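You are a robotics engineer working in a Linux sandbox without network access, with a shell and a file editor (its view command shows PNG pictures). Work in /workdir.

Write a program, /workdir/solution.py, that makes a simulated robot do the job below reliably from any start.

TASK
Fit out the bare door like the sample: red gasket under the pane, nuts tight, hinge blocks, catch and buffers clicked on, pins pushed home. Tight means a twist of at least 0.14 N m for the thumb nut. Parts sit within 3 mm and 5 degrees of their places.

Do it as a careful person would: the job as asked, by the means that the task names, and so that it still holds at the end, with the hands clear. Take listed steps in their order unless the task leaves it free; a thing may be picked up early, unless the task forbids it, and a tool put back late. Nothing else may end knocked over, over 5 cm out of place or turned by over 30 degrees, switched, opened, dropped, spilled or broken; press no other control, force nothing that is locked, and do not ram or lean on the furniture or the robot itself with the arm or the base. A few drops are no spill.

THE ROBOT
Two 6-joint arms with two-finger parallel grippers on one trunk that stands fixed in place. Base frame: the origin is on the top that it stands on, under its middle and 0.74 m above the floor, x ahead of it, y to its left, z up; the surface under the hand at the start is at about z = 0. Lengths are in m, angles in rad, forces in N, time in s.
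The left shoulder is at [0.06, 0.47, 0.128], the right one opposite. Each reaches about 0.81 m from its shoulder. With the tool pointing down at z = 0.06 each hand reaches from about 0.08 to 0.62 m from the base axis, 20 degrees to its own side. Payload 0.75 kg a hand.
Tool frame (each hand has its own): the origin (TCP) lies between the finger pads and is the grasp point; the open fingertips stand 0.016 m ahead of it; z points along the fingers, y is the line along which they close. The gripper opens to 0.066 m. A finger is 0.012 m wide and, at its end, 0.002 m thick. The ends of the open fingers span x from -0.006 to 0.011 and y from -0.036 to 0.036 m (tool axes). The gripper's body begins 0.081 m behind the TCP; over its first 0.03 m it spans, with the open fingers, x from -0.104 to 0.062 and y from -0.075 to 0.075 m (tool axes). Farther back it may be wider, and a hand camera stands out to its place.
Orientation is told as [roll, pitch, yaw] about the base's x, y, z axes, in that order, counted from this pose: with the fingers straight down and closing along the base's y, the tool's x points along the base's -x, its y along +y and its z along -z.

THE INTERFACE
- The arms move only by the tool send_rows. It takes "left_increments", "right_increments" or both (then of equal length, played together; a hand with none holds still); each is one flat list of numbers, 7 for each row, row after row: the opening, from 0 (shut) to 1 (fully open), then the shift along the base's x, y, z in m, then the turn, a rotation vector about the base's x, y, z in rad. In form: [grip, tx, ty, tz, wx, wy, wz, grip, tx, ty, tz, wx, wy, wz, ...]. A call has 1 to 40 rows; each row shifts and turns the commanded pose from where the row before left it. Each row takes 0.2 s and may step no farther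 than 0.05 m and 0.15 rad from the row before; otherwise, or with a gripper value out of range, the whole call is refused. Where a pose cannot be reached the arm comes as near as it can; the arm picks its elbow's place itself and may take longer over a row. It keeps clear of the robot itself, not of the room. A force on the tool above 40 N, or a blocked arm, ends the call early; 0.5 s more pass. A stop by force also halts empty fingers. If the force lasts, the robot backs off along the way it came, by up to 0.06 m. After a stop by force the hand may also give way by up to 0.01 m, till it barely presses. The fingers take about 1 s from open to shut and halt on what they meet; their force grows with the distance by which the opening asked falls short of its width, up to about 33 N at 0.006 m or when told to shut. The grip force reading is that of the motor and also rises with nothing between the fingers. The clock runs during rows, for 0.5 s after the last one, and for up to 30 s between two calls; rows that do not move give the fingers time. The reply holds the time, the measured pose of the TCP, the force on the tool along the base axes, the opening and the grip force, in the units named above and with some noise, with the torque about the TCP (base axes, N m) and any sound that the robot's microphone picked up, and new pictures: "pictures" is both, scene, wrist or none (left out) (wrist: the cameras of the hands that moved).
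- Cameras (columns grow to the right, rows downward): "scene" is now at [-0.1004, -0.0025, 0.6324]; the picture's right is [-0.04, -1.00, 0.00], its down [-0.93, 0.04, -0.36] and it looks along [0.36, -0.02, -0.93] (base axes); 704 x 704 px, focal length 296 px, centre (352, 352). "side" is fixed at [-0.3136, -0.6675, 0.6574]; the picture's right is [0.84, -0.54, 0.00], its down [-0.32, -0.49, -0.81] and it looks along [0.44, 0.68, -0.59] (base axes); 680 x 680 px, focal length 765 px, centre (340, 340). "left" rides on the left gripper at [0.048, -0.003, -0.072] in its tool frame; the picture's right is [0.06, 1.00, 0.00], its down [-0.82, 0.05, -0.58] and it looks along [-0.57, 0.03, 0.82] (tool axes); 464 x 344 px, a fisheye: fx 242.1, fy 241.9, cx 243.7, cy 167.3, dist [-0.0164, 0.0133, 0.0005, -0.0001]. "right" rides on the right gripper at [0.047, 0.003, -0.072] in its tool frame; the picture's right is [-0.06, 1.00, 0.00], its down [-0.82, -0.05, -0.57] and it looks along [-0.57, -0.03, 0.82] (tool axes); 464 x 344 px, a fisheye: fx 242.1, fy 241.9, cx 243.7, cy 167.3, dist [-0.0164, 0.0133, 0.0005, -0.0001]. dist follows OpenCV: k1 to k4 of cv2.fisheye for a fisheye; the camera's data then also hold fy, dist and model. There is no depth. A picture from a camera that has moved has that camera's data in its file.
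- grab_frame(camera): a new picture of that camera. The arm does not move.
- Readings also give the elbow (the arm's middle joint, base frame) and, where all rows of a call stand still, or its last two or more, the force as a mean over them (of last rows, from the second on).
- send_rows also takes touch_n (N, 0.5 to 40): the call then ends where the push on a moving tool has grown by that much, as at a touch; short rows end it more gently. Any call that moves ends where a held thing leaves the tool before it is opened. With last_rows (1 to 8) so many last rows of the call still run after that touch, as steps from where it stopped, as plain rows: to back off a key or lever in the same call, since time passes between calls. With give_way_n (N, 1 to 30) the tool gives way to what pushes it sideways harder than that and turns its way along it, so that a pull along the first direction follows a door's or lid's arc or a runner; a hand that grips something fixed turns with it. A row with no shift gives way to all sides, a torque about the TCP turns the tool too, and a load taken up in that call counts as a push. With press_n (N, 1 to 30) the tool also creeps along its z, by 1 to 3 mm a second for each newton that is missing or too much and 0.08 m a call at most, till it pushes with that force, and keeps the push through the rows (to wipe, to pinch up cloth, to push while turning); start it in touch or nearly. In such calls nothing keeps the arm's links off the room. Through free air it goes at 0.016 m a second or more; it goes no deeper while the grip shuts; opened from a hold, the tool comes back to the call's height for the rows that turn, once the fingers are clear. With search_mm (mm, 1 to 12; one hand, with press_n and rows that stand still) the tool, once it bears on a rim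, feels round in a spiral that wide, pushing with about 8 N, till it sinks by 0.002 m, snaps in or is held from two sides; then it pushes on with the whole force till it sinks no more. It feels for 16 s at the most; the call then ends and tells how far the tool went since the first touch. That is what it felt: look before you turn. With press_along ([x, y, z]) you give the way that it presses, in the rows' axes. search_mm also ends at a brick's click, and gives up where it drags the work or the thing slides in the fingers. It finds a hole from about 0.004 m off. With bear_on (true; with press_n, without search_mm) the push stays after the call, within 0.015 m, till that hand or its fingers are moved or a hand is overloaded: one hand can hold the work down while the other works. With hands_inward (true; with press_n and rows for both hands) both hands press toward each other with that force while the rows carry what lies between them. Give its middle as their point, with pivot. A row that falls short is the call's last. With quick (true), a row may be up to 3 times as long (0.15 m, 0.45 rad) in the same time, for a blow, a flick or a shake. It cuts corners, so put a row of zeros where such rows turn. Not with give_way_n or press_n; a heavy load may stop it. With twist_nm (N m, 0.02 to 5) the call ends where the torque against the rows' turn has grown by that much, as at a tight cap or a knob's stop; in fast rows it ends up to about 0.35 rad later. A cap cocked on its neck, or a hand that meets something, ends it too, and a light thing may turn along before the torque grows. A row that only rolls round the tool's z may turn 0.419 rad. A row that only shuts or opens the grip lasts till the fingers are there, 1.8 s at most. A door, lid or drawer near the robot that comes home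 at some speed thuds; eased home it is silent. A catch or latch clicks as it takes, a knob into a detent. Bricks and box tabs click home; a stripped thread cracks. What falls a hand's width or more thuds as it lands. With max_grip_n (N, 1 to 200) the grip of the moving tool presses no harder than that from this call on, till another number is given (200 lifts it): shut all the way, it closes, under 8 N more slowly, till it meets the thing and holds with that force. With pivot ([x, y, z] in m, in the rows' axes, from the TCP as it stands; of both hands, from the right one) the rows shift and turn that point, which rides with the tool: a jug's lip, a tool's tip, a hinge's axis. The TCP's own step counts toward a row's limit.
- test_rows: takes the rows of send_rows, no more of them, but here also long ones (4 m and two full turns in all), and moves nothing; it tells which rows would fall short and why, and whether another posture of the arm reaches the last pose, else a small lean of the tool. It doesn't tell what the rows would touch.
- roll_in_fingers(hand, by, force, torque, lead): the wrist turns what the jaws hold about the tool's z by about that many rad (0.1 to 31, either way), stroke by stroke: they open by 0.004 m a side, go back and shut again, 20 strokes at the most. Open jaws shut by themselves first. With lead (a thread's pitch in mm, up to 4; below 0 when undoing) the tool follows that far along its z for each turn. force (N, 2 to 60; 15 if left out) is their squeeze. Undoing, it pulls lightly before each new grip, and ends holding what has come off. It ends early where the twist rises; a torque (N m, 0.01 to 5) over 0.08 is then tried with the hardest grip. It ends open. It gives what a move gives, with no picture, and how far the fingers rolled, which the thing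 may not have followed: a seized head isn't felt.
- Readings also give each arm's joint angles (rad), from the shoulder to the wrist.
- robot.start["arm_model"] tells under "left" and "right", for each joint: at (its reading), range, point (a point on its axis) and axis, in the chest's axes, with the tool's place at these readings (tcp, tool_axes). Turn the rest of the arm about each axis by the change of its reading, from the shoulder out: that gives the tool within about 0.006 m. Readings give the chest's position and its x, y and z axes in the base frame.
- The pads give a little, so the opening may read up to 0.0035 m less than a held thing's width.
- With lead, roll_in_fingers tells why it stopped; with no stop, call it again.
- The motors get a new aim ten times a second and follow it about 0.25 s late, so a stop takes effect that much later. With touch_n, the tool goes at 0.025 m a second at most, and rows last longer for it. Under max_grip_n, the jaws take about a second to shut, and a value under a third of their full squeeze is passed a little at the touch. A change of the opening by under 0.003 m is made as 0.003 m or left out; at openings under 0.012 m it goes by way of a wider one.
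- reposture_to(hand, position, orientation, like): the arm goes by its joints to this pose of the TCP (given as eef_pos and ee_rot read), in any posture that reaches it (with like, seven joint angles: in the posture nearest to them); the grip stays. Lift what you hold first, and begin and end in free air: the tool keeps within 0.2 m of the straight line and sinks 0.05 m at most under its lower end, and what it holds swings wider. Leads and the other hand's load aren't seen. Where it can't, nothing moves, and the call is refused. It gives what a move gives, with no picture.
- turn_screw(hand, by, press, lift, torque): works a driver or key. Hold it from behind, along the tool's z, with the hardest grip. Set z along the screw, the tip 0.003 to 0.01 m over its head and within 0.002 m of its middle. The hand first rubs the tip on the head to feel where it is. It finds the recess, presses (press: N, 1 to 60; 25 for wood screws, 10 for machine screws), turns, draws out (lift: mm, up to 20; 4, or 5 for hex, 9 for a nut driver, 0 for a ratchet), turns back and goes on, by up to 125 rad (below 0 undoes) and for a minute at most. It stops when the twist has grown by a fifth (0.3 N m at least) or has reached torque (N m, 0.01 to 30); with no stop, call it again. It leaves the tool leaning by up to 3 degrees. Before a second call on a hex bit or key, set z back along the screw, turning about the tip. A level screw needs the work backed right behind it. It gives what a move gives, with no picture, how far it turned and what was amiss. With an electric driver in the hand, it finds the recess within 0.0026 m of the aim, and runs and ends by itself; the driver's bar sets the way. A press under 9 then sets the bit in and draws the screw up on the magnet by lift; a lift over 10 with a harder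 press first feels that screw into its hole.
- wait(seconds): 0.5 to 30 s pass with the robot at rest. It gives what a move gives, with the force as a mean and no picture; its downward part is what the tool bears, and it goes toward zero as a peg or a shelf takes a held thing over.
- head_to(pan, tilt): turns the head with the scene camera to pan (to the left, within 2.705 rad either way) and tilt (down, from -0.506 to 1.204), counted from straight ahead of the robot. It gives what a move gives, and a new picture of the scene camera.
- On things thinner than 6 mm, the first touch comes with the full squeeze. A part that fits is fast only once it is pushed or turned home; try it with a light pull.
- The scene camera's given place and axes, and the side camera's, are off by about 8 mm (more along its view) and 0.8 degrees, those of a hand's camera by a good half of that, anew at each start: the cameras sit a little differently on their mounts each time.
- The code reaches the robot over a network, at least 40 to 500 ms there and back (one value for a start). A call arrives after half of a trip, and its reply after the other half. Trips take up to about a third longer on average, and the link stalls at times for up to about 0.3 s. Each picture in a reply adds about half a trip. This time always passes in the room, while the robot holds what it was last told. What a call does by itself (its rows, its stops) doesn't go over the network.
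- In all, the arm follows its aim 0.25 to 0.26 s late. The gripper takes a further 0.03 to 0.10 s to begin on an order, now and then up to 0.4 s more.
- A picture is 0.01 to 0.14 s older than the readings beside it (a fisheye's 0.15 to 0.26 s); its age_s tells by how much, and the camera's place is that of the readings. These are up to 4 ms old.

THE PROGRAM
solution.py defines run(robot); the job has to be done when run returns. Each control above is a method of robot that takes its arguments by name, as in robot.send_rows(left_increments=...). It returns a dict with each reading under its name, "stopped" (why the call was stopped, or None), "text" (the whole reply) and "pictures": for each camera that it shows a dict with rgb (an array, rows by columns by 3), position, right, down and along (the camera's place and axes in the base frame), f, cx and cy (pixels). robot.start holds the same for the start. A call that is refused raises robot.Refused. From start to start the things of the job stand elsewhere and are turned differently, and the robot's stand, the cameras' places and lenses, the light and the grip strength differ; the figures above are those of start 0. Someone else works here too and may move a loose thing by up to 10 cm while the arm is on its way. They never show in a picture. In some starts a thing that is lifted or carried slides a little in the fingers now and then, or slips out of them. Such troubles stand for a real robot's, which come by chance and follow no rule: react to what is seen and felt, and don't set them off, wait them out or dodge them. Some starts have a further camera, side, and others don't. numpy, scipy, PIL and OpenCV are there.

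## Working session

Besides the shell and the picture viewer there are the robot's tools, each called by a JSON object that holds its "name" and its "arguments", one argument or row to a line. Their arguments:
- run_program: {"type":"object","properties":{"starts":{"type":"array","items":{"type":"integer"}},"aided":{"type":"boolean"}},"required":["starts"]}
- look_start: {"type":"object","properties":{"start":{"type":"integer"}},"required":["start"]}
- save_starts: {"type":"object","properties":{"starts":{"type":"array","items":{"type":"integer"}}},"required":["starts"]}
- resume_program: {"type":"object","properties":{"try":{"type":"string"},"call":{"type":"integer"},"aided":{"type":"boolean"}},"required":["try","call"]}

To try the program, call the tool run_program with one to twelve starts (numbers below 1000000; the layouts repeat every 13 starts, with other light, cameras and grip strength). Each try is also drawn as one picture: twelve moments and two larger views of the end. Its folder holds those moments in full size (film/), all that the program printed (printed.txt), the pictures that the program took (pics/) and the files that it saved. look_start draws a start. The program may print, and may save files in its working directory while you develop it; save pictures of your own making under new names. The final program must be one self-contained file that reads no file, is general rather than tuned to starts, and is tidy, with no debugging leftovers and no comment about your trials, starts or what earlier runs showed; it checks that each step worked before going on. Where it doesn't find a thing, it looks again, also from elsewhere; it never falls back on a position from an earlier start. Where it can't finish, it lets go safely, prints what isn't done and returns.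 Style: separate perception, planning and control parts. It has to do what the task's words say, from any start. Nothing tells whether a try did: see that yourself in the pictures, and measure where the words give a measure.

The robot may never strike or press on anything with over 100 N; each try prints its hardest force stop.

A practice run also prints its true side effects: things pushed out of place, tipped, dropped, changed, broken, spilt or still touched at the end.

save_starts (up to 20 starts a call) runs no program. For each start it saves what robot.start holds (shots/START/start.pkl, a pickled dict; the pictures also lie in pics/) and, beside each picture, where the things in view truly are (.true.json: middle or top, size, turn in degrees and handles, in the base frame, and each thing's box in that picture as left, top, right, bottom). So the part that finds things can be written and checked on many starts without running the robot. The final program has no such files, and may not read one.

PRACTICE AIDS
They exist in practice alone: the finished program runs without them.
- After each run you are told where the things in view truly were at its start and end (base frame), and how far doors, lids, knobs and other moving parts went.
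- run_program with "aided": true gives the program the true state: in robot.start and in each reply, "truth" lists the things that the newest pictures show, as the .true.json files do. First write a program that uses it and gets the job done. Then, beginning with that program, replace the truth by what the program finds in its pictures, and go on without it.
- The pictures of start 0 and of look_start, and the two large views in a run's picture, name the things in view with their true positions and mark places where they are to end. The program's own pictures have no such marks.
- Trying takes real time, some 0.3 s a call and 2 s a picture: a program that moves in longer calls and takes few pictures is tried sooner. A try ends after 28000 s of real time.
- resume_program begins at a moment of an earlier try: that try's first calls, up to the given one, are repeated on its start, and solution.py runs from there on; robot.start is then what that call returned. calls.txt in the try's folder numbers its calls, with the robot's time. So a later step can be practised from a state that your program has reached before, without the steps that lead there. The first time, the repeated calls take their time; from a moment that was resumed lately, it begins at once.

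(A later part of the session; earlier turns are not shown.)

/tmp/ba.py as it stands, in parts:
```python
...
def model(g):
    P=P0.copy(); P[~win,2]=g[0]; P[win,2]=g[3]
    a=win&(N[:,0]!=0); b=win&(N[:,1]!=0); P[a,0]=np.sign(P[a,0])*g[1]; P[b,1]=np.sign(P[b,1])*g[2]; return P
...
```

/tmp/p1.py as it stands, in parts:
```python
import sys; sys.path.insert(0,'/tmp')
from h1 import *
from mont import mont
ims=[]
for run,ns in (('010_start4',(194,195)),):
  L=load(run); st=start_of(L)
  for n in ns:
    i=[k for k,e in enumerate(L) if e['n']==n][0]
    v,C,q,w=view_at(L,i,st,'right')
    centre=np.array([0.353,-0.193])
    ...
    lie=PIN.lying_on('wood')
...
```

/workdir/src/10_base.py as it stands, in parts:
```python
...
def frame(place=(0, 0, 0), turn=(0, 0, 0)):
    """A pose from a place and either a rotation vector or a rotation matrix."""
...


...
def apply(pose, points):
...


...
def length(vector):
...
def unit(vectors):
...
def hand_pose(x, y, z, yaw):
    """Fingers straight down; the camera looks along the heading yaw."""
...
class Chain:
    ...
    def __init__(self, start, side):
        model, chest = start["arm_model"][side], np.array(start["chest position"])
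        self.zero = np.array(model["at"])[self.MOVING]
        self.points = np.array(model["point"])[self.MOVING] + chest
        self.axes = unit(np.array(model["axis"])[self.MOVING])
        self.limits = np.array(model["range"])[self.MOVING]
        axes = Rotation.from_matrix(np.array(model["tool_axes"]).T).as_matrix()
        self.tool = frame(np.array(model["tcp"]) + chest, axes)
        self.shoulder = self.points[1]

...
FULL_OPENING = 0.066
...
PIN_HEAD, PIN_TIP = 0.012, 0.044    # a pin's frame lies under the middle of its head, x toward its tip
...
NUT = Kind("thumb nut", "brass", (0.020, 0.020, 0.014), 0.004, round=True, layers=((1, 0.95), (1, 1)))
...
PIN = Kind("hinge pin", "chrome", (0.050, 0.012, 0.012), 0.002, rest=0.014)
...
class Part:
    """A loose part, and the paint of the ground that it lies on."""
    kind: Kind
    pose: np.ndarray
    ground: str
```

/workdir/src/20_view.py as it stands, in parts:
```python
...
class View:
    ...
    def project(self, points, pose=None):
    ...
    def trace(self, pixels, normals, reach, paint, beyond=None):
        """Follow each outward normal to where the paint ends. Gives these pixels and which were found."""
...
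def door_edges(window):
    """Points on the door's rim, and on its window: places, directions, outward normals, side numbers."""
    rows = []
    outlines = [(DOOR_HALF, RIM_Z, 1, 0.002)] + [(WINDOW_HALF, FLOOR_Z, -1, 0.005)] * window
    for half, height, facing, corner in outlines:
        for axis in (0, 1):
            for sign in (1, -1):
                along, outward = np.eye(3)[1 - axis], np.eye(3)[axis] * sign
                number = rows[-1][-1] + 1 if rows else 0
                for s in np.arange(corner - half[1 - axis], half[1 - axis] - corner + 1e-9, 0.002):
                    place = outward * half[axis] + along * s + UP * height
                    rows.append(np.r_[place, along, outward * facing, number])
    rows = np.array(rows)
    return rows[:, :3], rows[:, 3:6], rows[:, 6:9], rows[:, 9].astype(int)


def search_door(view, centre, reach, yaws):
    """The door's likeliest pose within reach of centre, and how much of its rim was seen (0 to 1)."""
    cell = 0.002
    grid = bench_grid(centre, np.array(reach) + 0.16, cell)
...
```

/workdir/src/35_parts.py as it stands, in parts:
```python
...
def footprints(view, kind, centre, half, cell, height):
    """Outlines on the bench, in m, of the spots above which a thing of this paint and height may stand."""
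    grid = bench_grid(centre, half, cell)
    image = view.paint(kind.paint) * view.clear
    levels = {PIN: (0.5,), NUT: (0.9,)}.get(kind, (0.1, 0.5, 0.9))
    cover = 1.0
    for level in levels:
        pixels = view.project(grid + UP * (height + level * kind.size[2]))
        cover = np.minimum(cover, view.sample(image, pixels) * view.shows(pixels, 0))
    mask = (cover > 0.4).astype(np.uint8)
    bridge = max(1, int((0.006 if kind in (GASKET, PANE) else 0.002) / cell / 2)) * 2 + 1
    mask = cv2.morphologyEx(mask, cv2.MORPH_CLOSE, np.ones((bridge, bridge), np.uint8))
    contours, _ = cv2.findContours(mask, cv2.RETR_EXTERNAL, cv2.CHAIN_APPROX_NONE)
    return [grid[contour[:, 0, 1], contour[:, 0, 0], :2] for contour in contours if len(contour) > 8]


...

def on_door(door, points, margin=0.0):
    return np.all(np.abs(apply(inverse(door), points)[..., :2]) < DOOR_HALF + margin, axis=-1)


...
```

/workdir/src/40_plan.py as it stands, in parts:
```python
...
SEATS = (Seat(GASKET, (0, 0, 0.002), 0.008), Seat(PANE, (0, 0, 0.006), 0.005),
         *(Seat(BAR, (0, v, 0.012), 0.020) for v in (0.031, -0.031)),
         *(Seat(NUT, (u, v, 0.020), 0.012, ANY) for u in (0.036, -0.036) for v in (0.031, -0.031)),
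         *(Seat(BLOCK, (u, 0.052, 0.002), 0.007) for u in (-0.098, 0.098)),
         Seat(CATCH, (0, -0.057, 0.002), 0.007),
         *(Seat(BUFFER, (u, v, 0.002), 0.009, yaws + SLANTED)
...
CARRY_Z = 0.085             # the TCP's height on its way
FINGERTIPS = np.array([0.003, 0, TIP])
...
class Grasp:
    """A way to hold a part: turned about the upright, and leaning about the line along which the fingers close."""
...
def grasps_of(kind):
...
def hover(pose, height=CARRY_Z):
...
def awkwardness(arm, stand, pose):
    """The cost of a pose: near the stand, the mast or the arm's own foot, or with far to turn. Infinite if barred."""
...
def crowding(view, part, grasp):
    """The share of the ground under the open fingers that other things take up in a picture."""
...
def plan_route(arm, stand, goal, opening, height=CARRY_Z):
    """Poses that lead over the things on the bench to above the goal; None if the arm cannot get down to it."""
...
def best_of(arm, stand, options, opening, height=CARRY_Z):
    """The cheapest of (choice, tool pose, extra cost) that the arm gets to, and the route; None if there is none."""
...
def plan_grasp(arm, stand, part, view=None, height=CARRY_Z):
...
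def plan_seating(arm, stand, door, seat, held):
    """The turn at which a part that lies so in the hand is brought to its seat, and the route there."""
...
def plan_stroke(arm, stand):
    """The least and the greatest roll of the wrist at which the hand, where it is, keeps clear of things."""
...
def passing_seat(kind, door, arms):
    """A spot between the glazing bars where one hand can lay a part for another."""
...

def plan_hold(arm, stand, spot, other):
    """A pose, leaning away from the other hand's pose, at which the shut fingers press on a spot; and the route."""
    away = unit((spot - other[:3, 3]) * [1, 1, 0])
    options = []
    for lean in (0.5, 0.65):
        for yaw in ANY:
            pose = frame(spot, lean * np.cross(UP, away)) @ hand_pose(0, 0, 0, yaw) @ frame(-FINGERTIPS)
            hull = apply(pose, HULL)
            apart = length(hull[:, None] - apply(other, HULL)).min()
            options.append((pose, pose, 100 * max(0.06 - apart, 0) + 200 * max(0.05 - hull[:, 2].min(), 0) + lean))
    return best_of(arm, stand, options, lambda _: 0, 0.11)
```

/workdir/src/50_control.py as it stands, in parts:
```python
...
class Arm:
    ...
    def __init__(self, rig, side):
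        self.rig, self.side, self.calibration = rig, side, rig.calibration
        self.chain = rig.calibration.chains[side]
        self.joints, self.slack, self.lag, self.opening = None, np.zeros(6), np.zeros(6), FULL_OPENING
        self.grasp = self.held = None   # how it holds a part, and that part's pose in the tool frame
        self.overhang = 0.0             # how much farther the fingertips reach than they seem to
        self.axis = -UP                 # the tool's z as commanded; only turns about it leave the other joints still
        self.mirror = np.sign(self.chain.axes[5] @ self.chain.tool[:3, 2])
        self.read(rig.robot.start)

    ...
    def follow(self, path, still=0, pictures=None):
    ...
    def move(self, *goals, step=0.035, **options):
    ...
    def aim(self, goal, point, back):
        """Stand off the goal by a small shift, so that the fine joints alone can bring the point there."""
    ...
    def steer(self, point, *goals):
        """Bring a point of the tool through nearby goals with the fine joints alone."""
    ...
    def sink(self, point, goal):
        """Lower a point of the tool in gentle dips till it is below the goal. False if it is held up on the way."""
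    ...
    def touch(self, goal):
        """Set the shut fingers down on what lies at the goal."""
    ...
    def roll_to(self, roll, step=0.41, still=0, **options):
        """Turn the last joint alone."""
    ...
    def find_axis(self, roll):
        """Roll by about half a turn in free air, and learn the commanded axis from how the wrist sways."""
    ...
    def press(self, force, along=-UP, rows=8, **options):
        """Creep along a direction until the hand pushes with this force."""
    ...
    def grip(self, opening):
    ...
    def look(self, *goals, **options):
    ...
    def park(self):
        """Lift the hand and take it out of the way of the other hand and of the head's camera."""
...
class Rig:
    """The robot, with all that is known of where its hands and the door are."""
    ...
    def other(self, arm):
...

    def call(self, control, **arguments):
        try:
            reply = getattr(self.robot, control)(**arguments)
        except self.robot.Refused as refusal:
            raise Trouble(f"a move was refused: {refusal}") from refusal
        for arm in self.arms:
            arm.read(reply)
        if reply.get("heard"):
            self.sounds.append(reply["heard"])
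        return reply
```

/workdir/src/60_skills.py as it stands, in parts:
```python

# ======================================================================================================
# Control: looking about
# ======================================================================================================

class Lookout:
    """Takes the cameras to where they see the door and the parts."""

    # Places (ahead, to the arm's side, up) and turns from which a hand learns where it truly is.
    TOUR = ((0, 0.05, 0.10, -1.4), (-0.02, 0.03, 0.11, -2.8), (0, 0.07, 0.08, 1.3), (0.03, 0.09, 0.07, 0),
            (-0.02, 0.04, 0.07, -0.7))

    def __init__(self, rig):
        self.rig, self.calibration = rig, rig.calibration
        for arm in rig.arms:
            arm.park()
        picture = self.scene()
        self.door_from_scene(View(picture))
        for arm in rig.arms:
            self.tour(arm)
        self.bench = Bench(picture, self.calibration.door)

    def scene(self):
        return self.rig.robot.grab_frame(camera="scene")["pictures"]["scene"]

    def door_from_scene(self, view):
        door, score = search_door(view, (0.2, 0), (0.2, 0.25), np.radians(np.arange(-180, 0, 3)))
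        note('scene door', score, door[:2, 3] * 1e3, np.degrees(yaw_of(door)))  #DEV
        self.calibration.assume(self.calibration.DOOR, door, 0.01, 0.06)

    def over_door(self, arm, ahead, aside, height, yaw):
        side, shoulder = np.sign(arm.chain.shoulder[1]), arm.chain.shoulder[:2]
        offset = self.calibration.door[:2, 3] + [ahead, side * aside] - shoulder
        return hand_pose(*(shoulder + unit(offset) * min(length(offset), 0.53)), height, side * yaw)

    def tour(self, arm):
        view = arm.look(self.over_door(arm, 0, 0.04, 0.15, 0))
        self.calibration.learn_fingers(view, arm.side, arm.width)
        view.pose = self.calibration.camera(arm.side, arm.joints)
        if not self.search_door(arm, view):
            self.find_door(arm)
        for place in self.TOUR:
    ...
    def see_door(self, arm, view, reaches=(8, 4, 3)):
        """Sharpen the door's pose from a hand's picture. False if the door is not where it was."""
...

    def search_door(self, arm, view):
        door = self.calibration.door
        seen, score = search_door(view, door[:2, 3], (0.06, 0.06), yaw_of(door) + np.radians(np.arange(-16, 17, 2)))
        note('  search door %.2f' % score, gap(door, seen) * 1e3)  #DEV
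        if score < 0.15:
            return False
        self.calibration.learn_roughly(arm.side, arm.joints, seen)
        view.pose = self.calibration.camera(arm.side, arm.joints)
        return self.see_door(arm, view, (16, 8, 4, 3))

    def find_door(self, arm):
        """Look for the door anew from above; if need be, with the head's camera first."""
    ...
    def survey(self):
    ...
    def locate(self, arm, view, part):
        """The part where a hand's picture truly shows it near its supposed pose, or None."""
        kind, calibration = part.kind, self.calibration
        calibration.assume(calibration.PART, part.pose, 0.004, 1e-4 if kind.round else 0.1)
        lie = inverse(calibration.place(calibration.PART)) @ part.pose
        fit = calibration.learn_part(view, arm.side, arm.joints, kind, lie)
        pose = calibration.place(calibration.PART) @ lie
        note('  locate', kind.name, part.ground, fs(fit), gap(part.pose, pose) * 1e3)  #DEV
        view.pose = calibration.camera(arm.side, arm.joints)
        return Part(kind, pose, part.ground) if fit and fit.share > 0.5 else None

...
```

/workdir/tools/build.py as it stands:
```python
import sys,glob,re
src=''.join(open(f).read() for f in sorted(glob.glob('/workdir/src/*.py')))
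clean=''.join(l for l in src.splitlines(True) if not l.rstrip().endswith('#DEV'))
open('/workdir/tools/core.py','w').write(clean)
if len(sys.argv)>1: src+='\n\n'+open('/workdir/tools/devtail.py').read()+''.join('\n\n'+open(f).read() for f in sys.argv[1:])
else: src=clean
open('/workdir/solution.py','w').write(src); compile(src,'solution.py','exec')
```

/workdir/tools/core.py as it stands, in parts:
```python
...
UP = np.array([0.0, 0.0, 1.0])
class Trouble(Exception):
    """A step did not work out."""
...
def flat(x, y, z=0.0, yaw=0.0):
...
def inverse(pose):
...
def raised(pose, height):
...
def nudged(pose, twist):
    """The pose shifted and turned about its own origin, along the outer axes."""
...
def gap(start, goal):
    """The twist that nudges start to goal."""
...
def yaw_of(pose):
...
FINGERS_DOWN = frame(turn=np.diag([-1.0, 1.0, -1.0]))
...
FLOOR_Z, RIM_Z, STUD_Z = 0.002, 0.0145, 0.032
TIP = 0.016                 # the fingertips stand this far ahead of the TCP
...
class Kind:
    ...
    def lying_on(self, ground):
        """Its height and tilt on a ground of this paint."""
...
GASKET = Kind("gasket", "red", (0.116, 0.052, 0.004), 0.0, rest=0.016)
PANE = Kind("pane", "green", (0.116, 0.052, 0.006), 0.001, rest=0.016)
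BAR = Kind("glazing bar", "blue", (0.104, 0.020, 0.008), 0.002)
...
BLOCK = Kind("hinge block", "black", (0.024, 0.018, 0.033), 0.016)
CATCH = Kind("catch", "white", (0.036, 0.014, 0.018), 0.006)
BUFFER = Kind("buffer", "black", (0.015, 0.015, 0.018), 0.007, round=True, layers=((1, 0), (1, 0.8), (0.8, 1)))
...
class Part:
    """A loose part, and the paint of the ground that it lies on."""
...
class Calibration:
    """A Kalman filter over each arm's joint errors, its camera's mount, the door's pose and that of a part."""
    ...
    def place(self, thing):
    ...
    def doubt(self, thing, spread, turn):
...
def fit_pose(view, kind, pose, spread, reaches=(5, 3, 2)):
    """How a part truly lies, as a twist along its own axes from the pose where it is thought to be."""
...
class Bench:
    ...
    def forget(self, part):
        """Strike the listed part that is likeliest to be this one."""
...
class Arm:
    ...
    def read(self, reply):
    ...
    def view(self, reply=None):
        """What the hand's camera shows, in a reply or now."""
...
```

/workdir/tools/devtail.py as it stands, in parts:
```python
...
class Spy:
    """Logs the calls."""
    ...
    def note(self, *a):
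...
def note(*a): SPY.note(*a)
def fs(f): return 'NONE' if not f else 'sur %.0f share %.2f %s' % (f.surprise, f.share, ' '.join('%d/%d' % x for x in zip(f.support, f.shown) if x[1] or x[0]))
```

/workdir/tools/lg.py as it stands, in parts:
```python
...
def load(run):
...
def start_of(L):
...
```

```bash
cd /workdir; cat > /tmp/n1.py <<'E'
from lg import *
for run in ('009_start1','009_start2','010_start1','010_start2'):
    L=load(run); print(run)
    last=None
    for e in L:
        t=e['r'].get('truth')
        if not t: continue
        ns=[x for x in t if 'nut' in x['name']]
        s=[(round(1e3*x['centre'][2]),x['tilt']) for x in ns if 15<1e3*x['centre'][2]<45]
        if s and s!=last: print('  ',e['n'],s,end='')
        if s: last=s
    print()
E
./py /tmp/n1.py
```

```text
009_start1
   128 [(43, 1)]   129 [(38, 1)]   131 [(35, 1)]   133 [(34, 1)]   134 [(32, 0)]   135 [(31, 0)]   165 [(36, 1), (31, 0)]   167 [(32, 0), (31, 0)]   170 [(31, 0), (31, 0)]
009_start2
   114 [(44, 1)]   115 [(36, 1)]   117 [(32, 0)]   120 [(31, 0)]   138 [(30, 0)]   152 [(29, 0)]   197 [(42, 10), (29, 0)]   198 [(34, 11), (29, 0)]   200 [(32, 6), (29, 0)]   202 [(32, 7), (29, 0)]   203 [(33, 8), (29, 0)]   204 [(33, 9), (29, 0)]   206 [(32, 0), (29, 0)]   209 [(31, 0), (29, 0)]   223 [(30, 0), (29, 0)]   241 [(29, 0), (29, 0)]
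010_start1
   144 [(43, 0)]   147 [(40, 1)]   150 [(39, 0)]   151 [(34, 0)]   152 [(32, 0)]   155 [(31, 0)]   162 [(30, 0)]   170 [(29, 0)]   182 [(28, 0)]   189 [(27, 0)]   222 [(42, 9), (27, 0)]   225 [(42, 10), (27, 0)]   226 [(38, 9), (27, 0)]   227 [(27, 0)]   228 [(40, 11), (27, 0)]   229 [(38, 10), (27, 0)]   230 [(33, 7), (27, 0)]   231 [(32, 6), (27, 0)]   232 [(36, 6), (27, 0)]   233 [(33, 6), (27, 0)]   234 [(32, 6), (27, 0)]   235 [(36, 6), (27, 0)]   236 [(35, 6), (27, 0)]   237 [(32, 6), (27, 0)]   238 [(32, 5), (27, 0)]   239 [(39, 5), (27, 0)]   240 [(32, 5), (27, 0)]   241 [(32, 0), (27, 0)]   243 [(32, 1), (27, 0)]   245 [(27, 0)]   246 [(39, 2), (27, 0)]   247 [(38, 2), (27, 0)]   248 [(37, 2), (27, 0)]   249 [(32, 0), (27, 0)]   254 [(31, 0), (27, 0)]
010_start2
   152 [(44, 2)]   156 [(41, 2)]   158 [(40, 17)]   159 [(33, 6)]   160 [(32, 0)]   162 [(31, 0)]   191 [(44, 13), (31, 0)]   195 [(44, 14), (31, 0)]   196 [(31, 0)]   197 [(41, 14), (31, 0)]   198 [(35, 13), (31, 0)]   199 [(32, 0), (31, 0)]   202 [(31, 0), (31, 0)]
```

```bash
cd /workdir; cp -r src old/src_010; python3 - <<'E'
import re
def sub(f,a,b,n=1):
    s=open(f).read(); assert s.count(a)>=1,(f,a); open(f,'w').write(s.replace(a,b) if n==0 else s.replace(a,b,n))
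sub('src/10_base.py','''        self.limits = np.array(model["range"])[self.MOVING]
''','')
sub('src/10_base.py','''    pose: np.ndarray
    ground: str''','''    pose: np.ndarray
    ground: str
    propped: bool = False   # it rests on other things, at the height and tilt of its pose''')
sub('src/35_parts.py','''    contours, _ = cv2.findContours(mask, cv2.RETR_EXTERNAL, cv2.CHAIN_APPROX_NONE)
    return [grid[contour[:, 0, 1], contour[:, 0, 0], :2] for contour in contours if len(contour) > 8]''',
'''    contours, nesting = cv2.findContours(mask, cv2.RETR_CCOMP, cv2.CHAIN_APPROX_NONE)
    return [grid[contour[:, 0, 1], contour[:, 0, 0], :2] for number, contour in enumerate(contours)
            if len(contour) > 8 and nesting[0, number, 3] < 0]''')
sub('src/20_view.py','''    rows = np.array(rows)
    return rows[:, :3], rows[:, 3:6], rows[:, 6:9], rows[:, 9].astype(int)


@dataclass''','''    rows = np.array(rows)
    if kind is NUT:     # its knurled side mirrors what is round it, so the top's near edge is not sure to show
        rows = rows[np.sum(unit(rows[:, 6:8]) * unit(eye - rows[:, :3])[:, :2], 1) < 0.12]
    return rows[:, :3], rows[:, 3:6], rows[:, 6:9], rows[:, 9].astype(int)


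@dataclass''')
sub('src/35_parts.py','''def on_door(door''','''def pin_shortfall(view, home):
    """How far a pin stands short of its home pose, judged by its tip against the bench."""
    points = apply(home, [(PIN_TIP, y, PIN.size[2] / 2 + 0.002) for y in (-0.0005, 0, 0.0005)])
    pixels = view.project(points)
    rates = (view.project(points + 1e-3 * home[:3, 0]) - pixels) / 1e-3
    found, seen = view.trace(pixels, unit(rates), 10, "chrome")
    return np.median((np.sum((pixels - found) * rates, 1) / length(rates) ** 2)[seen]) if seen.any() else np.inf


def on_door(door''')
sub('src/40_plan.py','''def plan_hold(arm''','''def plan_pin_view(arm, stand, door, seat):
    """The route to a pose from which a pin's tip is seen to stand out beyond the door's rim."""
    options = []
    for yaw in seat.yaws[0] + np.array([np.pi / 2, np.pi, -np.pi / 2]):
        camera = np.array([np.sign(seat.place[0]) * 0.055, seat.place[1] + 0.02 * np.sin(yaw), 0.075])
        pose = door @ frame(camera) @ hand_pose(0, 0, 0, yaw) @ frame((0.048, 0, 0))
        pose = door @ hand_pose(*camera, yaw) @ frame((-0.048, 0, 0))
        options.append((pose, pose, 0))
    return best_of(arm, stand, options, lambda _: FULL_OPENING)


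def plan_hold(arm''')
sub('src/40_plan.py','''        pose = door @ frame(camera) @ hand_pose(0, 0, 0, yaw) @ frame((0.048, 0, 0))
''','')
E
python3 tools/build.py; cat > /tmp/c1.py <<'E'
from lg import *
L=load('010_start5'); C=Calibration(start_of(L))
for yaw in (0,1.0):
    T=hand_pose(0,0,0,yaw); print((T@C.mounts['right'])[:3,3]*1e3, (T@C.mounts['right'])[:3,2]*100)
E
./py /tmp/c1.py
```

```text
[-47.4   2.8  71.0] [ 57.4  -3.6 -81.8]
[-28.0 -38.4  71.0] [ 34.0  46.3 -81.8]
```

```bash
cd /workdir; python3 - <<'E'
def sub(f,a,b,n=1):
    s=open(f).read(); assert s.count(a)>=1,(f,a); open(f,'w').write(s.replace(a,b) if n==0 else s.replace(a,b,n))
sub('src/40_plan.py','np.array([np.pi / 2, np.pi, -np.pi / 2])','np.array([np.pi / 2, 0, -np.pi / 2])')
sub('src/40_plan.py','seat.place[1] + 0.02 * np.sin(yaw)','seat.place[1] - 0.02 * np.sin(yaw)')
s=open('src/60_skills.py').read()
head=s[:s.index('# ======================================================================================================\n# Control: handling the parts')]
open('src/60_skills.py','w').write(head.rstrip('\n')+'\n')
open('src/65_fitter.py','w').write('''

# ======================================================================================================
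# Control: handling the parts
# ======================================================================================================

class Lost(Trouble):
    """A part is not where it should be. If it has strayed, `part` tells about where to look for it."""

    def __init__(self, message, part=None):
        super().__init__(message)
        self.part = part


class Handler:
    """Picks parts up, watches them in the hand and sets them down."""

    GASKET_GRIP = 0.033     # the gasket gives way, so it is held by width

    # Offsets, along and across, at which a part is tried on its guides, one after the other.
    TRIALS = [(0, 0), (0, 0)] + [(radius * np.cos(angle), radius * np.sin(angle))
                                 for radius, count in ((0.0011, 6), (0.002, 7))
                                 for angle in 2 * np.pi * (np.arange(count) * 0.43 + radius)]

    def __init__(self, rig, lookout):
        self.rig, self.lookout, self.calibration = rig, lookout, rig.calibration
        self.stand = lookout.bench.stand

    def close_in(self, arm, part):
        """Bring the open hand over a part, following it if it is moved. Gives the part and the grasp."""
        kind = part.kind
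        for _ in range(4):
            arm.opening, place = FULL_OPENING, part.pose[:3, 3]
            plan = plan_grasp(arm, self.stand, part, height=0.11)
            view = arm.look(*plan[1]) if plan else None
            part = view and ((part.propped and self.lookout.locate(arm, view, part))
                             or self.lookout.spot(arm, view, kind, place))
            if not part:
                view = arm.look(hover(arm.pose, max(arm.pose[2, 3], 0.11)), self.high_over(arm, place))
                part = self.lookout.spot(arm, view, kind, place)
            if not part:
                raise Lost(f"the {kind.name} is not where it was seen")
            plan = plan_grasp(arm, self.stand, part, view)
            if not plan:
                raise Trouble(f"the {kind.name} is out of the {arm.side} hand's reach")
            grasp, route = plan
            note('  grasp turn %.0f lean %.1f crowd %.2f' % (np.degrees(grasp.turn), grasp.lean, crowding(view, part, grasp)), len(route))  #DEV
            arm.opening = grasp.opening
            above = raised(part.pose @ grasp.tool, max(kind.size[2] - kind.tips + 0.012, 0.025))
            found = self.lookout.locate(arm, arm.look(*route, above), part)
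            if found:
                return found, grasp
        raise Lost(f"the {kind.name} cannot be made out")

    @staticmethod
    def high_over(arm, place):
        """A pose high above a place, as near as the arm gets."""
        offset = place[:2] - arm.chain.shoulder[:2]
        spot = arm.chain.shoulder[:2] + unit(offset) * np.clip(length(offset), 0.18, 0.5)
        spot = unit(spot) * max(length(spot), 0.14)
        return hand_pose(*spot, 0.21, yaw_of(arm.pose @ FINGERS_DOWN))

    def take(self, arm, part):
        self.rig.other(arm).park()
        self.rig.robot.tag = 'take ' + part.kind.name; note('TAKE', arm.side, part.kind.name, part.pose[:3, 3] * 1e3)  #DEV
        part, grasp = self.close_in(arm, part)
        kind, goal = part.kind, raised(part.pose @ grasp.tool, arm.overhang)
        arm.aim(goal, FINGERTIPS, 0.005 * UP)
        for _ in range(4):
            arm.steer(FINGERTIPS, goal)
            if abs(arm.miss(goal)[2]) < 0.001:
                break
        arm.grip(self.GASKET_GRIP if kind is GASKET else 0)
        note('  gripped w %.1f' % (arm.width * 1e3), 'miss', arm.miss(goal) * 1e3, 'F', arm.force)  #DEV
        planned = inverse(grasp.tool)
        arm.held = nudged(planned, gap(planned, inverse(arm.pose) @ part.pose) * [1, 0, 1, 0, 1, 0])
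        if kind.round:
            arm.held = arm.held @ flat(0, 0, 0, grasp.turn)
        arm.grasp, arm.origin = grasp, part
        self.lookout.bench.forget(part)
        self.check_hold(arm, arm.look(raised(arm.pose, 0.015), hover(arm.pose), step=0.02), doubt=4)

    def check_hold(self, arm, view, doubt=1):
        """See that the part is still in the hand, and how it lies there."""
        def fit(slide, tilt, reaches):
            along_pads = np.abs(arm.held[:3, :3].T)
            spread = np.r_[along_pads @ [slide, 0.0002 * doubt, slide],
                           along_pads @ [0.005, 0.005 if kind is NUT else tilt, 0.005 * doubt]]
            return fit_pose(view, shape, arm.pose @ arm.held, spread, reaches)

        kind, lying = arm.grasp.kind, arm.pose @ arm.held
        shape = replace(kind, size=(kind.size[0], arm.width, kind.size[2])) if kind is GASKET else kind
        still, slid = fit(0.00025 * doubt, 0.005 * doubt, (4, 3, 2)), fit(0.004, 0.15, (14, 7, 4, 2))
        note('  held', *('| %s %s' % (' '.join(fs(f).split(' ', 4)[:4]), f.values * 1e3 if f else '') for f in (still, slid)), 'w %.1f' % (arm.width * 1e3))  #DEV
        if arm.width < 0.6 * arm.grasp.width or (kind is GASKET and not (still or slid)):
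            arm.grasp = None
            raise Lost(f"the {kind.name} has left the hand", Part(kind, flat(*lying[:2, 3], 0, yaw_of(lying)), "mat"))
        margin = 0.3 if on_door(self.calibration.door, lying[:3, 3], 0.03) else 0.08    # shadows there mislead
        if slid and slid.share > 0.8 and (not still or still.surprise > 25 or slid.share > still.share + margin):
            note('  SLID')  #DEV
            arm.held = arm.held @ nudged(np.eye(4), slid.values)
        elif still and still.share > 0.8:
            arm.held = arm.held @ nudged(np.eye(4), still.values)

    def goal(self, arm, pose):
        """The tool's pose that has the held part at a pose in the door's frame."""
        return self.calibration.door @ pose @ inverse(arm.held)

    def short_of(self, arm, pose):
        """The held part's place in the frame of its seat."""
        return (inverse(self.calibration.door @ pose) @ arm.pose @ arm.held)[:3, 3]

    def present(self, arm, seat, short):
        """Bring the part to a shift short of its seat, looking at the door and at the part. Gives the seat's pose."""
        self.rig.robot.tag = 'place ' + seat.kind.name; note('PLACE', arm.side, seat)  #DEV
        for _ in range(3):
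            plan = plan_seating(arm, self.stand, self.calibration.door, seat, arm.held)
            if not plan:
                raise Trouble(f"the {arm.side} hand cannot get there")
            pose = seat.pose(plan[0])
            near = pose @ frame(short)
            if self.glance(arm, *plan[1][:-1], hover(self.goal(arm, near))) and self.glance(arm, self.goal(arm, near)):
                return pose
            self.lookout.find_door(arm)
        raise Trouble("the door cannot be made out")

    def glance(self, arm, *goals):
        view = arm.look(*goals, step=0.03 if len(goals) > 1 else 0.015)
        seen = self.lookout.see_door(arm, view)
        self.check_hold(arm, view)
        return seen

    def enter(self, arm, seat, pose):
        """Lower the part onto its guides, trying beside the spot until it goes in."""
        depth = min(0.45 * seat.entry, 0.0035)
        for number, trial in enumerate(self.TRIALS):
            if number % 5 == 1:
                self.calibration.doubt(self.calibration.DOOR, 0.001, 0.01)
                self.glance(arm, self.goal(arm, raised(pose, seat.entry + 0.01)))
            if number == 2 and seat.kind is not PANE:
                self.feel_guides(arm, seat, pose)
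            foot, rim = arm.held[:3, 3], self.goal(arm, pose @ frame((*trial, seat.entry)))
            if number < 3 or number % 5 == 1:
                arm.aim(rim, foot, 0.003 * UP)
            else:
                arm.steer(foot, raised(rim, 0.003))
            entered = arm.sink(foot, raised(rim, -depth))
            note('  enter', np.array(trial) * 1e3, 'at', self.short_of(arm, pose) * 1e3, 'tilt', arm.miss(rim)[3:] * 1e3, 'F', arm.force)  #DEV
            if entered:
                return
        raise Trouble("it does not go in")

    def feel_guides(self, arm, seat, pose):
        """Set the part down on top of its guides, well beside the spot, to learn how low it truly hangs."""
        foot = arm.held[:3, 3]
        top = self.goal(arm, frame((0, -0.0045 * np.sign(seat.place[1] + 1e-6), seat.entry)) @ pose)
        arm.move(raised(arm.pose, 0.012), step=0.006)
        arm.aim(top, foot, 0.008 * UP)
        if not arm.sink(foot, raised(top, -0.005)):
            error = self.short_of(arm, pose)[2] + 0.0005 - seat.entry
            note('  FELT error %.1f' % (error * 1e3))  #DEV
            arm.held = arm.held @ frame((0, 0, -error))
        arm.move(raised(arm.pose, 0.006), step=0.006)

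    def lower(self, arm, pose):
        """Lower the part until it rests."""
        for _ in range(8):
            height = self.short_of(arm, pose)[2]
            arm.move(self.goal(arm, raised(pose, max(height - 0.007, -0.002))), step=0.003)
            note('  lower', self.short_of(arm, pose) * 1e3, 'F', arm.force)  #DEV
            now = self.short_of(arm, pose)[2]
            if now < 0 or (height - now < 0.001 and (height < 0.004 or arm.force[2] > 8)):
                return

    @staticmethod
    def release(arm, spare=0.008):
        opening, arm.grasp = arm.grasp.width + spare, None
        arm.grip(opening)

    def look_over(self, arm, seat):
        """Bring the empty hand to above a seat, and look down at the door."""
        here, door = arm.pose, self.calibration.door
        route = [raised(here, 0.02)] * int(here[2, 3] < 0.07) + [hover(here, 0.09)]
        if length(apply(door, seat.place)[:2] - here[:2, 3]) > 0.06:
            plan = plan_seating(arm, self.stand, door, seat, inverse(Grasp(seat.kind).tool))
            if not plan:
                raise Trouble(f"the {arm.side} hand cannot get there")
            arm.move(*plan[1])
            route = [hover(arm.pose, 0.09)]
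        return self.lookout.look_at_door(arm, *route, step=0.012)

    def pass_on(self, arm, taker):
        """Lay the part on the pane for the taker. Gives it as it lies there."""
        kind = arm.grasp.kind
        seat = passing_seat(kind, self.calibration.door, (arm, taker))
        self.lower(arm, self.present(arm, seat, (0, 0, 0.026)))
        lying = arm.pose @ arm.held
        self.release(arm, 0.01)
        arm.move(raised(arm.pose, 0.02), hover(arm.pose), step=0.012)
        return Part(kind, flat(*lying[:2, 3], 0, yaw_of(lying)) @ kind.lying_on("green"), "green")

    def put_back(self, arm):
        """Lay the part down where it was taken from. Gives it as it lies there."""
        goal = arm.origin.pose @ inverse(arm.held)
        route = plan_route(arm, self.stand, goal, arm.opening)
        if route:
            arm.move(*route, raised(goal, 0.015))
            arm.aim(goal, FINGERTIPS, 0.005 * UP)
        else:
            goal = raised(arm.pose, -(arm.pose @ arm.held)[2, 3])
        arm.sink(FINGERTIPS, raised(goal, 0.001))
        self.release(arm)
        arm.move(raised(arm.pose, 0.02), hover(arm.pose), step=0.012)
        return arm.origin


# ======================================================================================================
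# Control: fitting the parts
#
# Each way of fitting has two steps: put, which leaves the held part on its seat, and finish, which makes
# it fast and checks it, and may be repeated.
# ======================================================================================================

class Laying(Handler):
    """The gasket, the pane and the glazing bars."""

    def put(self, arm, seat):
        pose = self.present(arm, seat, (0, 0, max(seat.entry + 0.007, STUD_Z + 0.006 - seat.place[2])))
        if seat.kind is GASKET:     # it springs open between its guides; the fingertips keep out of the window
            foot, goal = arm.held[:3, 3], self.goal(arm, raised(pose, 0.002))
            arm.aim(raised(goal, 0.004), foot, 0.007 * UP)
            arm.steer(foot, raised(goal, 0.004))
            arm.steer(foot, goal)
            note('  gasket at', self.short_of(arm, pose) * 1e3, 'F', arm.force)  #DEV
        else:
            self.enter(arm, seat, pose)
            self.lower(arm, pose)
        self.calibration.window_open = False
        self.release(arm, 0.005 if seat.kind is GASKET else 0.008)

    def finish(self, arm, seat):
        view = self.look_over(arm, seat)
        for again in (False, True):
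            if again:
                view = self.lookout.look_at_door(arm, self.lookout.over_door(arm, 0, 0.03, 0.1, -0.7))
            pose = self.calibration.door @ seat.pose()
            fit = fit_pose(view, seat.kind, pose, [0.002, 0.002, 0.002, 0.03, 0.03, 0.03], (8, 4, 2))
            note('  SEATED', fs(fit), fit.values * 1e3 if fit else '')  #DEV
            if fit and fit.share > 0.55 and np.all(np.abs(fit.values) < [0.0027, 0.0027, 0.003, 0.08, 0.04, 0.05]):
                return
        pose = pose @ nudged(np.eye(4), fit.values if fit else np.zeros(6))
        raise Lost("it does not lie in its place", Part(seat.kind, pose, "steel", propped=True))


class Clicking(Handler):
    """The hinge blocks, the catch and the buffers."""

    def snaps(self, arm, forces):
        """Press down, harder each time, until a snap is heard."""
        for force in forces:
            if self.rig.heard("snap"):
                break
            arm.press(force)
            note('  press', force, 'z %.1f' % (1e3 * arm.pose[2, 3]), 'F', arm.force)  #DEV
        arm.press(1)
        return self.rig.heard("snap")

    def put(self, arm, seat):
        pose = self.present(arm, seat, (0, 0, 0.018))
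        self.rig.sounds.clear()
        self.enter(arm, seat, pose)
        self.snaps(arm, (15, 21))
        note('  relaxed', self.short_of(arm, pose) * 1e3, 'F', arm.force)  #DEV
        self.release(arm, 0.007)

    def finish(self, arm, seat):
        """If it has not snapped on yet, press it from above with shut fingers."""
        self.look_over(arm, seat)
        if not self.rig.heard("snap"):
            top = apply(self.calibration.door @ seat.pose(), (0, 0, seat.kind.size[2] + arm.overhang))
            goal = hand_pose(*top, yaw_of(arm.pose @ FINGERS_DOWN)) @ frame(-FINGERTIPS)
            arm.opening = 0
            arm.move(raised(goal, 0.015), step=0.012)
            snapped = arm.touch(raised(goal, 0.002)) and self.snaps(arm, (21, 27, 33))
            note('  pressed from above', snapped, arm.miss(goal) * 1e3)  #DEV
            arm.move(raised(arm.pose, 0.015), hover(arm.pose), step=0.015)
            if not snapped:
                raise Lost("it does not snap on", Part(seat.kind, self.calibration.door @ seat.pose(), "steel"))


class Screwing(Handler):
    """The thumb nuts."""

    TWIST = 0.2         # N m, beyond the drag of the wrist and of the thread
    TURNS = 6           # about as many lie between the thread's start and the glazing bar

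    def __init__(self, rig, lookout):
        super().__init__(rig, lookout)
        self.stroke = None      # the least and the greatest roll of the wrist

    def put(self, arm, seat):
        self.present(arm, seat, (0, 0, 0.02))
        self.stroke = first, last = plan_stroke(arm, self.stand)
        note('  stroke %.2f %.2f' % (first, last))  #DEV
        if last - first < 1.5:
            raise Trouble("there is no room to turn it")
        arm.roll_to(min(first + 2.6, last), still=1)
        arm.find_axis(first)
        pose = seat.pose(yaw_of(inverse(self.calibration.door) @ arm.pose @ arm.held))
        self.glance(arm, self.goal(arm, raised(pose, 0.02)))
        self.enter(arm, seat, pose)
        if arm.force[2] < 5:
            arm.sink(arm.held[:3, 3], self.goal(arm, raised(pose, 0.003)))
        arm.grasp = None

    def finish(self, arm, seat):
        """Run the nut down its stud, stroke by stroke, and tighten it."""
        def say(text): note('  ', text, (inverse(self.calibration.door @ seat.pose()) @ arm.pose @ frame((0, 0, TIP)))[:3, 3] * 1e3, 'lean', arm.pose[:2, 2] * 1e3, 'roll %.2f' % arm.roll, 'F', arm.force, 'Tz %.3f' % arm.torque[2], 'w %.1f' % (arm.width * 1e3))  #DEV
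        say('rests')  #DEV
        if arm.opening:
            self.look_over(arm, seat)
        first, last = self.stroke
        turned, drags, tight = 0.0, [0.07], False
        while not tight:
            if turned > 2 * np.pi * (self.TURNS + 4):
                raise Trouble("it does not get tight")
            if arm.opening:
                self.grip_anew(arm, seat, first)
                say('regripped')  #DEV
            if not arm.roll_to(last, 0.2, twist_nm=0.1)["stopped"]:
                say('turned')  #DEV
                drags.append(arm.torque[2])
            elif arm.roll < last - 0.3:
                say('stopped')  #DEV
                tight = self.tighten(arm, np.median(drags) + self.TWIST)
            turned += max(arm.roll - first, 2)
            arm.follow([arm.joints]) if not tight else arm.roll_to(arm.roll - 0.02)
            arm.grip(NUT.size[0] + 0.008)
        view = self.look_over(arm, seat)
        fit = fit_pose(view, NUT, self.calibration.door @ seat.pose(), [3e-4, 3e-4, 0.004, 0.005, 0.005, 0], (8, 4, 2))
        note('  SEATED turns %.2f' % (turned / 2 / np.pi), fs(fit), fit.values * 1e3 if fit else '')  #DEV
        if turned < 2 * np.pi * (self.TURNS - 0.7) and not (fit and fit.values[2] < 0.0025):
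            raise Trouble("it jams before it is down")

    def grip_anew(self, arm, seat, roll):
        """Roll back, and shut the fingers round the nut again, wherever the door has crept."""
        self.calibration.doubt(self.calibration.DOOR, 0.001, 0.01)
        self.lookout.see_door(arm, arm.view(arm.roll_to(roll, still=2, pictures="wrist")))
        point = TIP * UP
        tips = apply(self.calibration.door, seat.place) + UP * (0.006 + arm.overhang)
        goal = hand_pose(*tips, yaw_of(arm.pose @ FINGERS_DOWN)) @ frame(-point)
        if length(arm.miss(goal)[3:5]) > 0.025 or length(arm.miss(goal)[:3]) > 0.01:
            arm.aim(goal, point, 0.004 * UP)
        for _ in range(3):
            miss = arm.miss(goal)
            note('    centre', miss * 1e3)  #DEV
            if length(miss[:2]) < 0.0008 and abs(miss[2]) < 0.0025:
                break
            arm.steer(point, raised(goal, -miss[2] * (abs(miss[2]) < 0.0025)))
        arm.grip(0)
        if arm.width < 0.6 * NUT.size[0]:
            raise Lost("it is not on its stud", Part(NUT, self.calibration.door @ seat.pose(), "steel"))

    @staticmethod
    def tighten(arm, twist):
        """Turn on in small steps. True once the wrist steadily feels this twist."""
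        felt = []
        while len(felt) < 15 and arm.roll < 2.95:
            arm.roll_to(arm.roll + 0.04, still=1)
            felt.append(arm.torque[2])
            if np.sum(felt[-3:]) > 3 * twist or felt[-1] > twist + 0.1:
                note('   tight', np.array(felt) * 1e3, 'target %.3f' % twist)  #DEV
                return True
        note('   NOT tight', np.array(felt) * 1e3, 'target %.3f' % twist)  #DEV
        return False


class Pinning(Handler):
    """The hinge pins. The other hand holds the door down while a pin is pushed."""

    def __init__(self, rig, lookout):
        super().__init__(rig, lookout)
        self.shortfall = 0.0    # how far the pin has still to go

    def hold_door(self, arm, seat, other):
        """Press the door down by its other hinge block, leaning away from the other hand's pose."""
        door, end = self.calibration.door, -np.sign(seat.place[0])
        spot = apply(door, (end * 0.102, seat.place[1], FLOOR_Z + BLOCK.size[2]))
        plan = plan_hold(arm, self.stand, spot, other)
        if not plan:
            raise Trouble("no hand can hold the door down")
        goal, route = plan
        arm.opening = 0
        self.lookout.see_door(arm, arm.look(*route, raised(goal, 0.02)))
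        goal = self.calibration.door @ inverse(door) @ goal
        if not arm.touch(raised(goal, arm.overhang)):
            raise Trouble("the other hand misses the hinge block")
        note('  helper miss', arm.miss(goal) * 1e3, 'F', arm.force)  #DEV
        arm.press(20, unit(0.3 * end * door[:3, 0] - UP), rows=10, bear_on=True)
        note('  helper miss', arm.miss(goal) * 1e3, 'F', arm.force)  #DEV

    def shove(self, arm, along, forces, distance):
        """Push along a direction with one force after the other, until the hand has gone the distance."""
        start = apply(arm.pose, FINGERTIPS)
        for force in forces:
            arm.press(force, along, rows=10)
            note('  shove', force, 'gone %.1f' % (1e3 * (apply(arm.pose, FINGERTIPS) - start) @ along), (apply(arm.pose, FINGERTIPS) - start) * 1e3, 'F', arm.force, 'helper', self.rig.other(arm).force)  #DEV
            if (apply(arm.pose, FINGERTIPS) - start) @ along > distance:
                break
        arm.press(1, along)

    def put(self, arm, seat):
        """Find the hole with the pin's tip, and push the pin in as far as the fingers let it."""
        pose = self.present(arm, seat, (-seat.entry - 0.006, 0, 0))
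        self.hold_door(self.rig.other(arm), seat, self.goal(arm, pose @ flat(-seat.entry, 0)))
        self.glance(arm, arm.pose)
        for trial in self.TRIALS:
            tip, along = apply(arm.held, (PIN_TIP, 0, PIN.size[2] / 2)), (self.calibration.door @ pose)[:3, 0]
            rim = self.goal(arm, pose @ frame((-seat.entry, *trial)))
            arm.aim(rim, tip, -0.004 * along)
            arm.steer(tip, frame(-0.002 * along) @ rim)
            note('  pin before', np.array(trial) * 1e3, arm.miss(rim, tip) * 1e3, 'F', arm.force)  #DEV
            arm.steer(tip, frame(0.005 * along) @ rim)
            note('  pin touch', arm.miss(rim, tip) * 1e3, 'F', arm.force)  #DEV
            self.shove(arm, along, (8, 13, 15), 0.02 + arm.miss(rim, tip)[:3] @ along)
            self.calibration.doubt(self.calibration.DOOR, 0.003, 0.02)
            self.glance(arm, arm.pose)
            self.shortfall = -self.short_of(arm, pose)[0]
            note('  pin short', self.short_of(arm, pose) * 1e3)  #DEV
            if self.shortfall < seat.entry - 0.009:
                self.release(arm)
                return
            arm.move(self.goal(arm, pose @ flat(-seat.entry - 0.007, 0)), step=0.004)
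        raise Trouble("it does not go in")

    def finish(self, arm, seat):
        """Push the pin home from behind its head."""
        helper = self.rig.other(arm)
        for forces in ((12, 15), (14, 20), (18, 25)):
            self.look_over(arm, seat)
            home = self.calibration.door @ seat.pose() @ flat(-0.031, 0, arm.overhang) @ Grasp(PIN).tool
            along = (self.calibration.door @ seat.pose())[:3, 0]
            behind = frame(-(self.shortfall + 0.005) * along) @ home
            if helper.pose[2, 3] > CARRY_Z:
                self.hold_door(helper, seat, behind)
            arm.opening = 0
            arm.move(hover(behind), raised(behind, 0.018), step=0.02)
            arm.aim(behind, FINGERTIPS, 0.005 * UP)
            arm.steer(FINGERTIPS, behind)
            note('  behind', arm.miss(behind) * 1e3, 'F', arm.force)  #DEV
            self.shove(arm, along, forces, self.shortfall + 0.01)
            back = frame(-0.005 * along) @ arm.pose
            arm.move(back, raised(back, 0.03), step=0.008)
            self.shortfall = min(self.measure(arm, seat), seat.entry - 0.012)
            if self.shortfall < 0.002:
                helper.press(1)
                helper.move(raised(helper.pose, 0.03), step=0.012)
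                return
        raise Trouble("it does not go home")

    def measure(self, arm, seat):
        """How far the pin has still to go."""
        plan = plan_pin_view(arm, self.stand, self.calibration.door, seat)
        if not plan:
            raise Trouble("it cannot be looked at")
        arm.opening = FULL_OPENING
        view = self.lookout.look_at_door(arm, *plan[1], plan[0])
        shortfall = pin_shortfall(view, self.calibration.door @ seat.pose())
        note('  SEATED shortfall %.1f' % (shortfall * 1e3))  #DEV
        return shortfall
''')
sub('src/60_skills.py','''    def search_door(self, arm, view):''','''    def look_at_door(self, arm, *goals, **options):
        """Move, and take a picture by which the door, that may have been pushed a little, is placed anew."""
        view = arm.look(*goals, **options)
        self.calibration.doubt(self.calibration.DOOR, 0.002, 0.015)
        if self.see_door(arm, view, (16, 8, 4, 3)):
            return view
        self.calibration.doubt(self.calibration.DOOR, 0.01, 0.06)
        if self.search_door(arm, view):
            return view
        self.find_door(arm)
        view = arm.look(hover(goals[-1], 0.11), goals[-1])
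        self.see_door(arm, view)
        return view

    def search_door(self, arm, view):''')
sub('src/60_skills.py','''        return Part(kind, pose, part.ground) if fit''','''        return replace(part, pose=pose) if fit''')
sub('src/50_control.py','''        self.overhang = 0.0 ''','''        self.origin = None              # that part as it lay before
        self.overhang = 0.0 ''')
sub('src/50_control.py','''    def call(self, control''','''    def heard(self, sound):
        return any(sound in str(sounds) for sounds in self.sounds)

    def call(self, control''')
open('src/70_job.py','w').write('''

# ======================================================================================================
# The job
# ======================================================================================================

class Job:
    """Goes through the seats in their order, and tries again where a step fails."""

    TRIES = 7
    SKILLS = {GASKET: Laying, PANE: Laying, BAR: Laying, NUT: Screwing,
              BLOCK: Clicking, CATCH: Clicking, BUFFER: Clicking, PIN: Pinning}

    def __init__(self, rig):
        self.rig, self.calibration = rig, rig.calibration
        self.lookout = Lookout(rig)
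        self.handler = Handler(rig, self.lookout)
        self.stray = None   # a part that is not on the list of the bench, about where it lies

    def nearest_arm(self, place):
        return min(self.rig.arms, key=lambda arm: length(place[:2] - arm.chain.shoulder[:2]))

    def holder(self):
        return next((arm for arm in self.rig.arms if arm.grasp), None)

    def choose(self, kind):
        """The loose part of a kind that is easiest to get at."""
        def cost(part):
            arm = self.nearest_arm(part.pose[:3, 3])
            return min(awkwardness(arm, self.handler.stand, part.pose @ grasp.tool) for grasp in grasps_of(kind))

        if self.stray:
            stray, self.stray = self.stray, None
            return stray
        for _ in range(2):
            parts = [part for part in self.lookout.bench.parts if part.kind is kind]
            if parts:
                return min(parts, key=cost)
            self.lookout.survey()
        return Part(kind, self.calibration.door, "steel")

    def fetch(self, seat):
        """Get a part into a hand that can bring it to the seat. Gives that arm."""
        arm = self.holder()
        if not arm:
            part = self.choose(seat.kind)
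            arm = self.nearest_arm(part.pose[:3, 3])
            self.handler.take(arm, part)
        for _ in range(3):
            if arm.grasp.final and plan_seating(arm, self.handler.stand, self.calibration.door, seat, arm.held):
                return arm
            if self.SKILLS[seat.kind] is Laying:
                break
            taker = self.nearest_arm(apply(self.calibration.door, seat.place))
            part, arm = self.handler.pass_on(arm, taker), taker
            self.handler.take(arm, part)
        raise Trouble("no hand can bring it there")

    def regroup(self, trouble):
        """After a failed step: free and lift the hands, and see what they still hold."""
        for arm in self.rig.arms:
            here = arm.pose
            if not arm.grasp and arm.opening == 0 and arm.width > 0.003:
                arm.grip(arm.width + 0.01)
            if arm.grasp:
                try:
                    self.handler.check_hold(arm, arm.look(hover(here, max(here[2, 3], 0.09)), step=0.015))
                except Lost as lost:
                    trouble = lost
            elif here[2, 3] < CARRY_Z:
                arm.move(raised(here, 0.02), hover(here, 0.11), step=0.015)
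        if isinstance(trouble, Lost):
            self.stray = trouble.part
            if not self.stray:
                self.lookout.survey()

    def fit(self, seat):
        skill, arm, mishaps = self.SKILLS[seat.kind](self.rig, self.lookout), None, 0
        for _ in range(self.TRIES):
            try:
                if not arm:
                    if self.holder() and mishaps % 3 == 2:
                        self.stray = self.handler.put_back(self.holder())
                    holder = self.fetch(seat)
                    skill.put(holder, seat)
                    arm = holder
                skill.finish(arm, seat)
                self.rig.done.append(seat)
                return
            except Trouble as trouble:
                note('TROUBLE', trouble)  #DEV
                print(f"The {seat}: {trouble}.")
                arm, mishaps = None if isinstance(trouble, Lost) else arm, mishaps + 1
                self.regroup(trouble)
        raise Trouble(f"the {seat} could not be fitted")

    def work(self):
        try:
            for seat in SEATS:
                self.fit(seat)
        finally:
            if self.holder():
                self.handler.put_back(self.holder())


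def run(robot):
    rig = Rig(robot)
    robot.rig = rig  #DEV
    try:
        try:
            Job(rig).work()
        finally:
            for arm in rig.arms:
                arm.park()
    except Trouble as trouble:
        print(f"Stopped: {trouble}.")
    missing = [str(seat) for seat in SEATS if seat not in rig.done]
    print("Not done: " + "; ".join(missing) if missing else "The door is fitted out.")
''')
open('exp/j3.py','w').write('''real_run = run


def run(robot):
    global SPY
    SPY = Spy(robot)
    try:
        real_run(SPY)
        SPY.grab_frame(camera="scene")
    except Exception:
        note(traceback.format_exc())
    note('END')
''')
E
python3 tools/build.py exp/j3.py; ./py tools/lint.py | tail -30; python3 tools/build.py; ./py tools/lint.py | tail; ./py /tmp/p1.py | cut -c1-100
```

```text
unused: ['START', 'truth']
long lines: [596, 837, 931, 1103, 1286, 1361, 1967, 1991, 1999, 2001, 2008]
unused: ['run']
long lines: [595, 836, 930, 1102, 1282, 1352]
194 [ 391.0 -216.3] [ 86.6   2.1] misfit 9.9
194 [ 368.1 -211.2] [ 51.1  13.1] misfit 0.2
194 [ 336.8 -180.9] [ 52.0  13.3] misfit 0.4
194 [ 356.9 -194.5] [ 96.2  73.5] misfit 27.0
[Part(kind=Kind(name='hinge pin', paint='chrome', size=(0.05, 0.012, 0.012), tips=0.002, rest=0.014,
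       [-0.8, -0.5,  0.0, -0.2],
       [ 0.0,  0.0,  1.0,  0.0],
       [ 0.0,  0.0,  0.0,  1.0]]), ground='wood', propped=False), Part(kind=Kind(name='hinge pin', p
       [ 0.9,  0.5,  0.0, -0.2],
       [ 0.0,  0.0,  1.0,  0.0],
       [ 0.0,  0.0,  0.0,  1.0]]), ground='wood', propped=False)]
195 [ 366.7 -208.8] [ 50.0  12.6] misfit 0.4
195 [ 337.9 -180.5] [ 51.1  13.4] misfit 0.1
195 [ 355.7 -194.9] [ 99.3  80.7] misfit 25.9
[Part(kind=Kind(name='hinge pin', paint='chrome', size=(0.05, 0.012, 0.012), tips=0.002, rest=0.014,
       [ 0.9,  0.5,  0.0, -0.2],
       [ 0.0,  0.0,  1.0,  0.0],
       [ 0.0,  0.0,  0.0,  1.0]]), ground='wood', propped=False), Part(kind=Kind(name='hinge pin', p
       [-0.8, -0.6,  0.0, -0.2],
       [ 0.0,  0.0,  1.0,  0.0],
       [ 0.0,  0.0,  0.0,  1.0]]), ground='wood', propped=False)]
```

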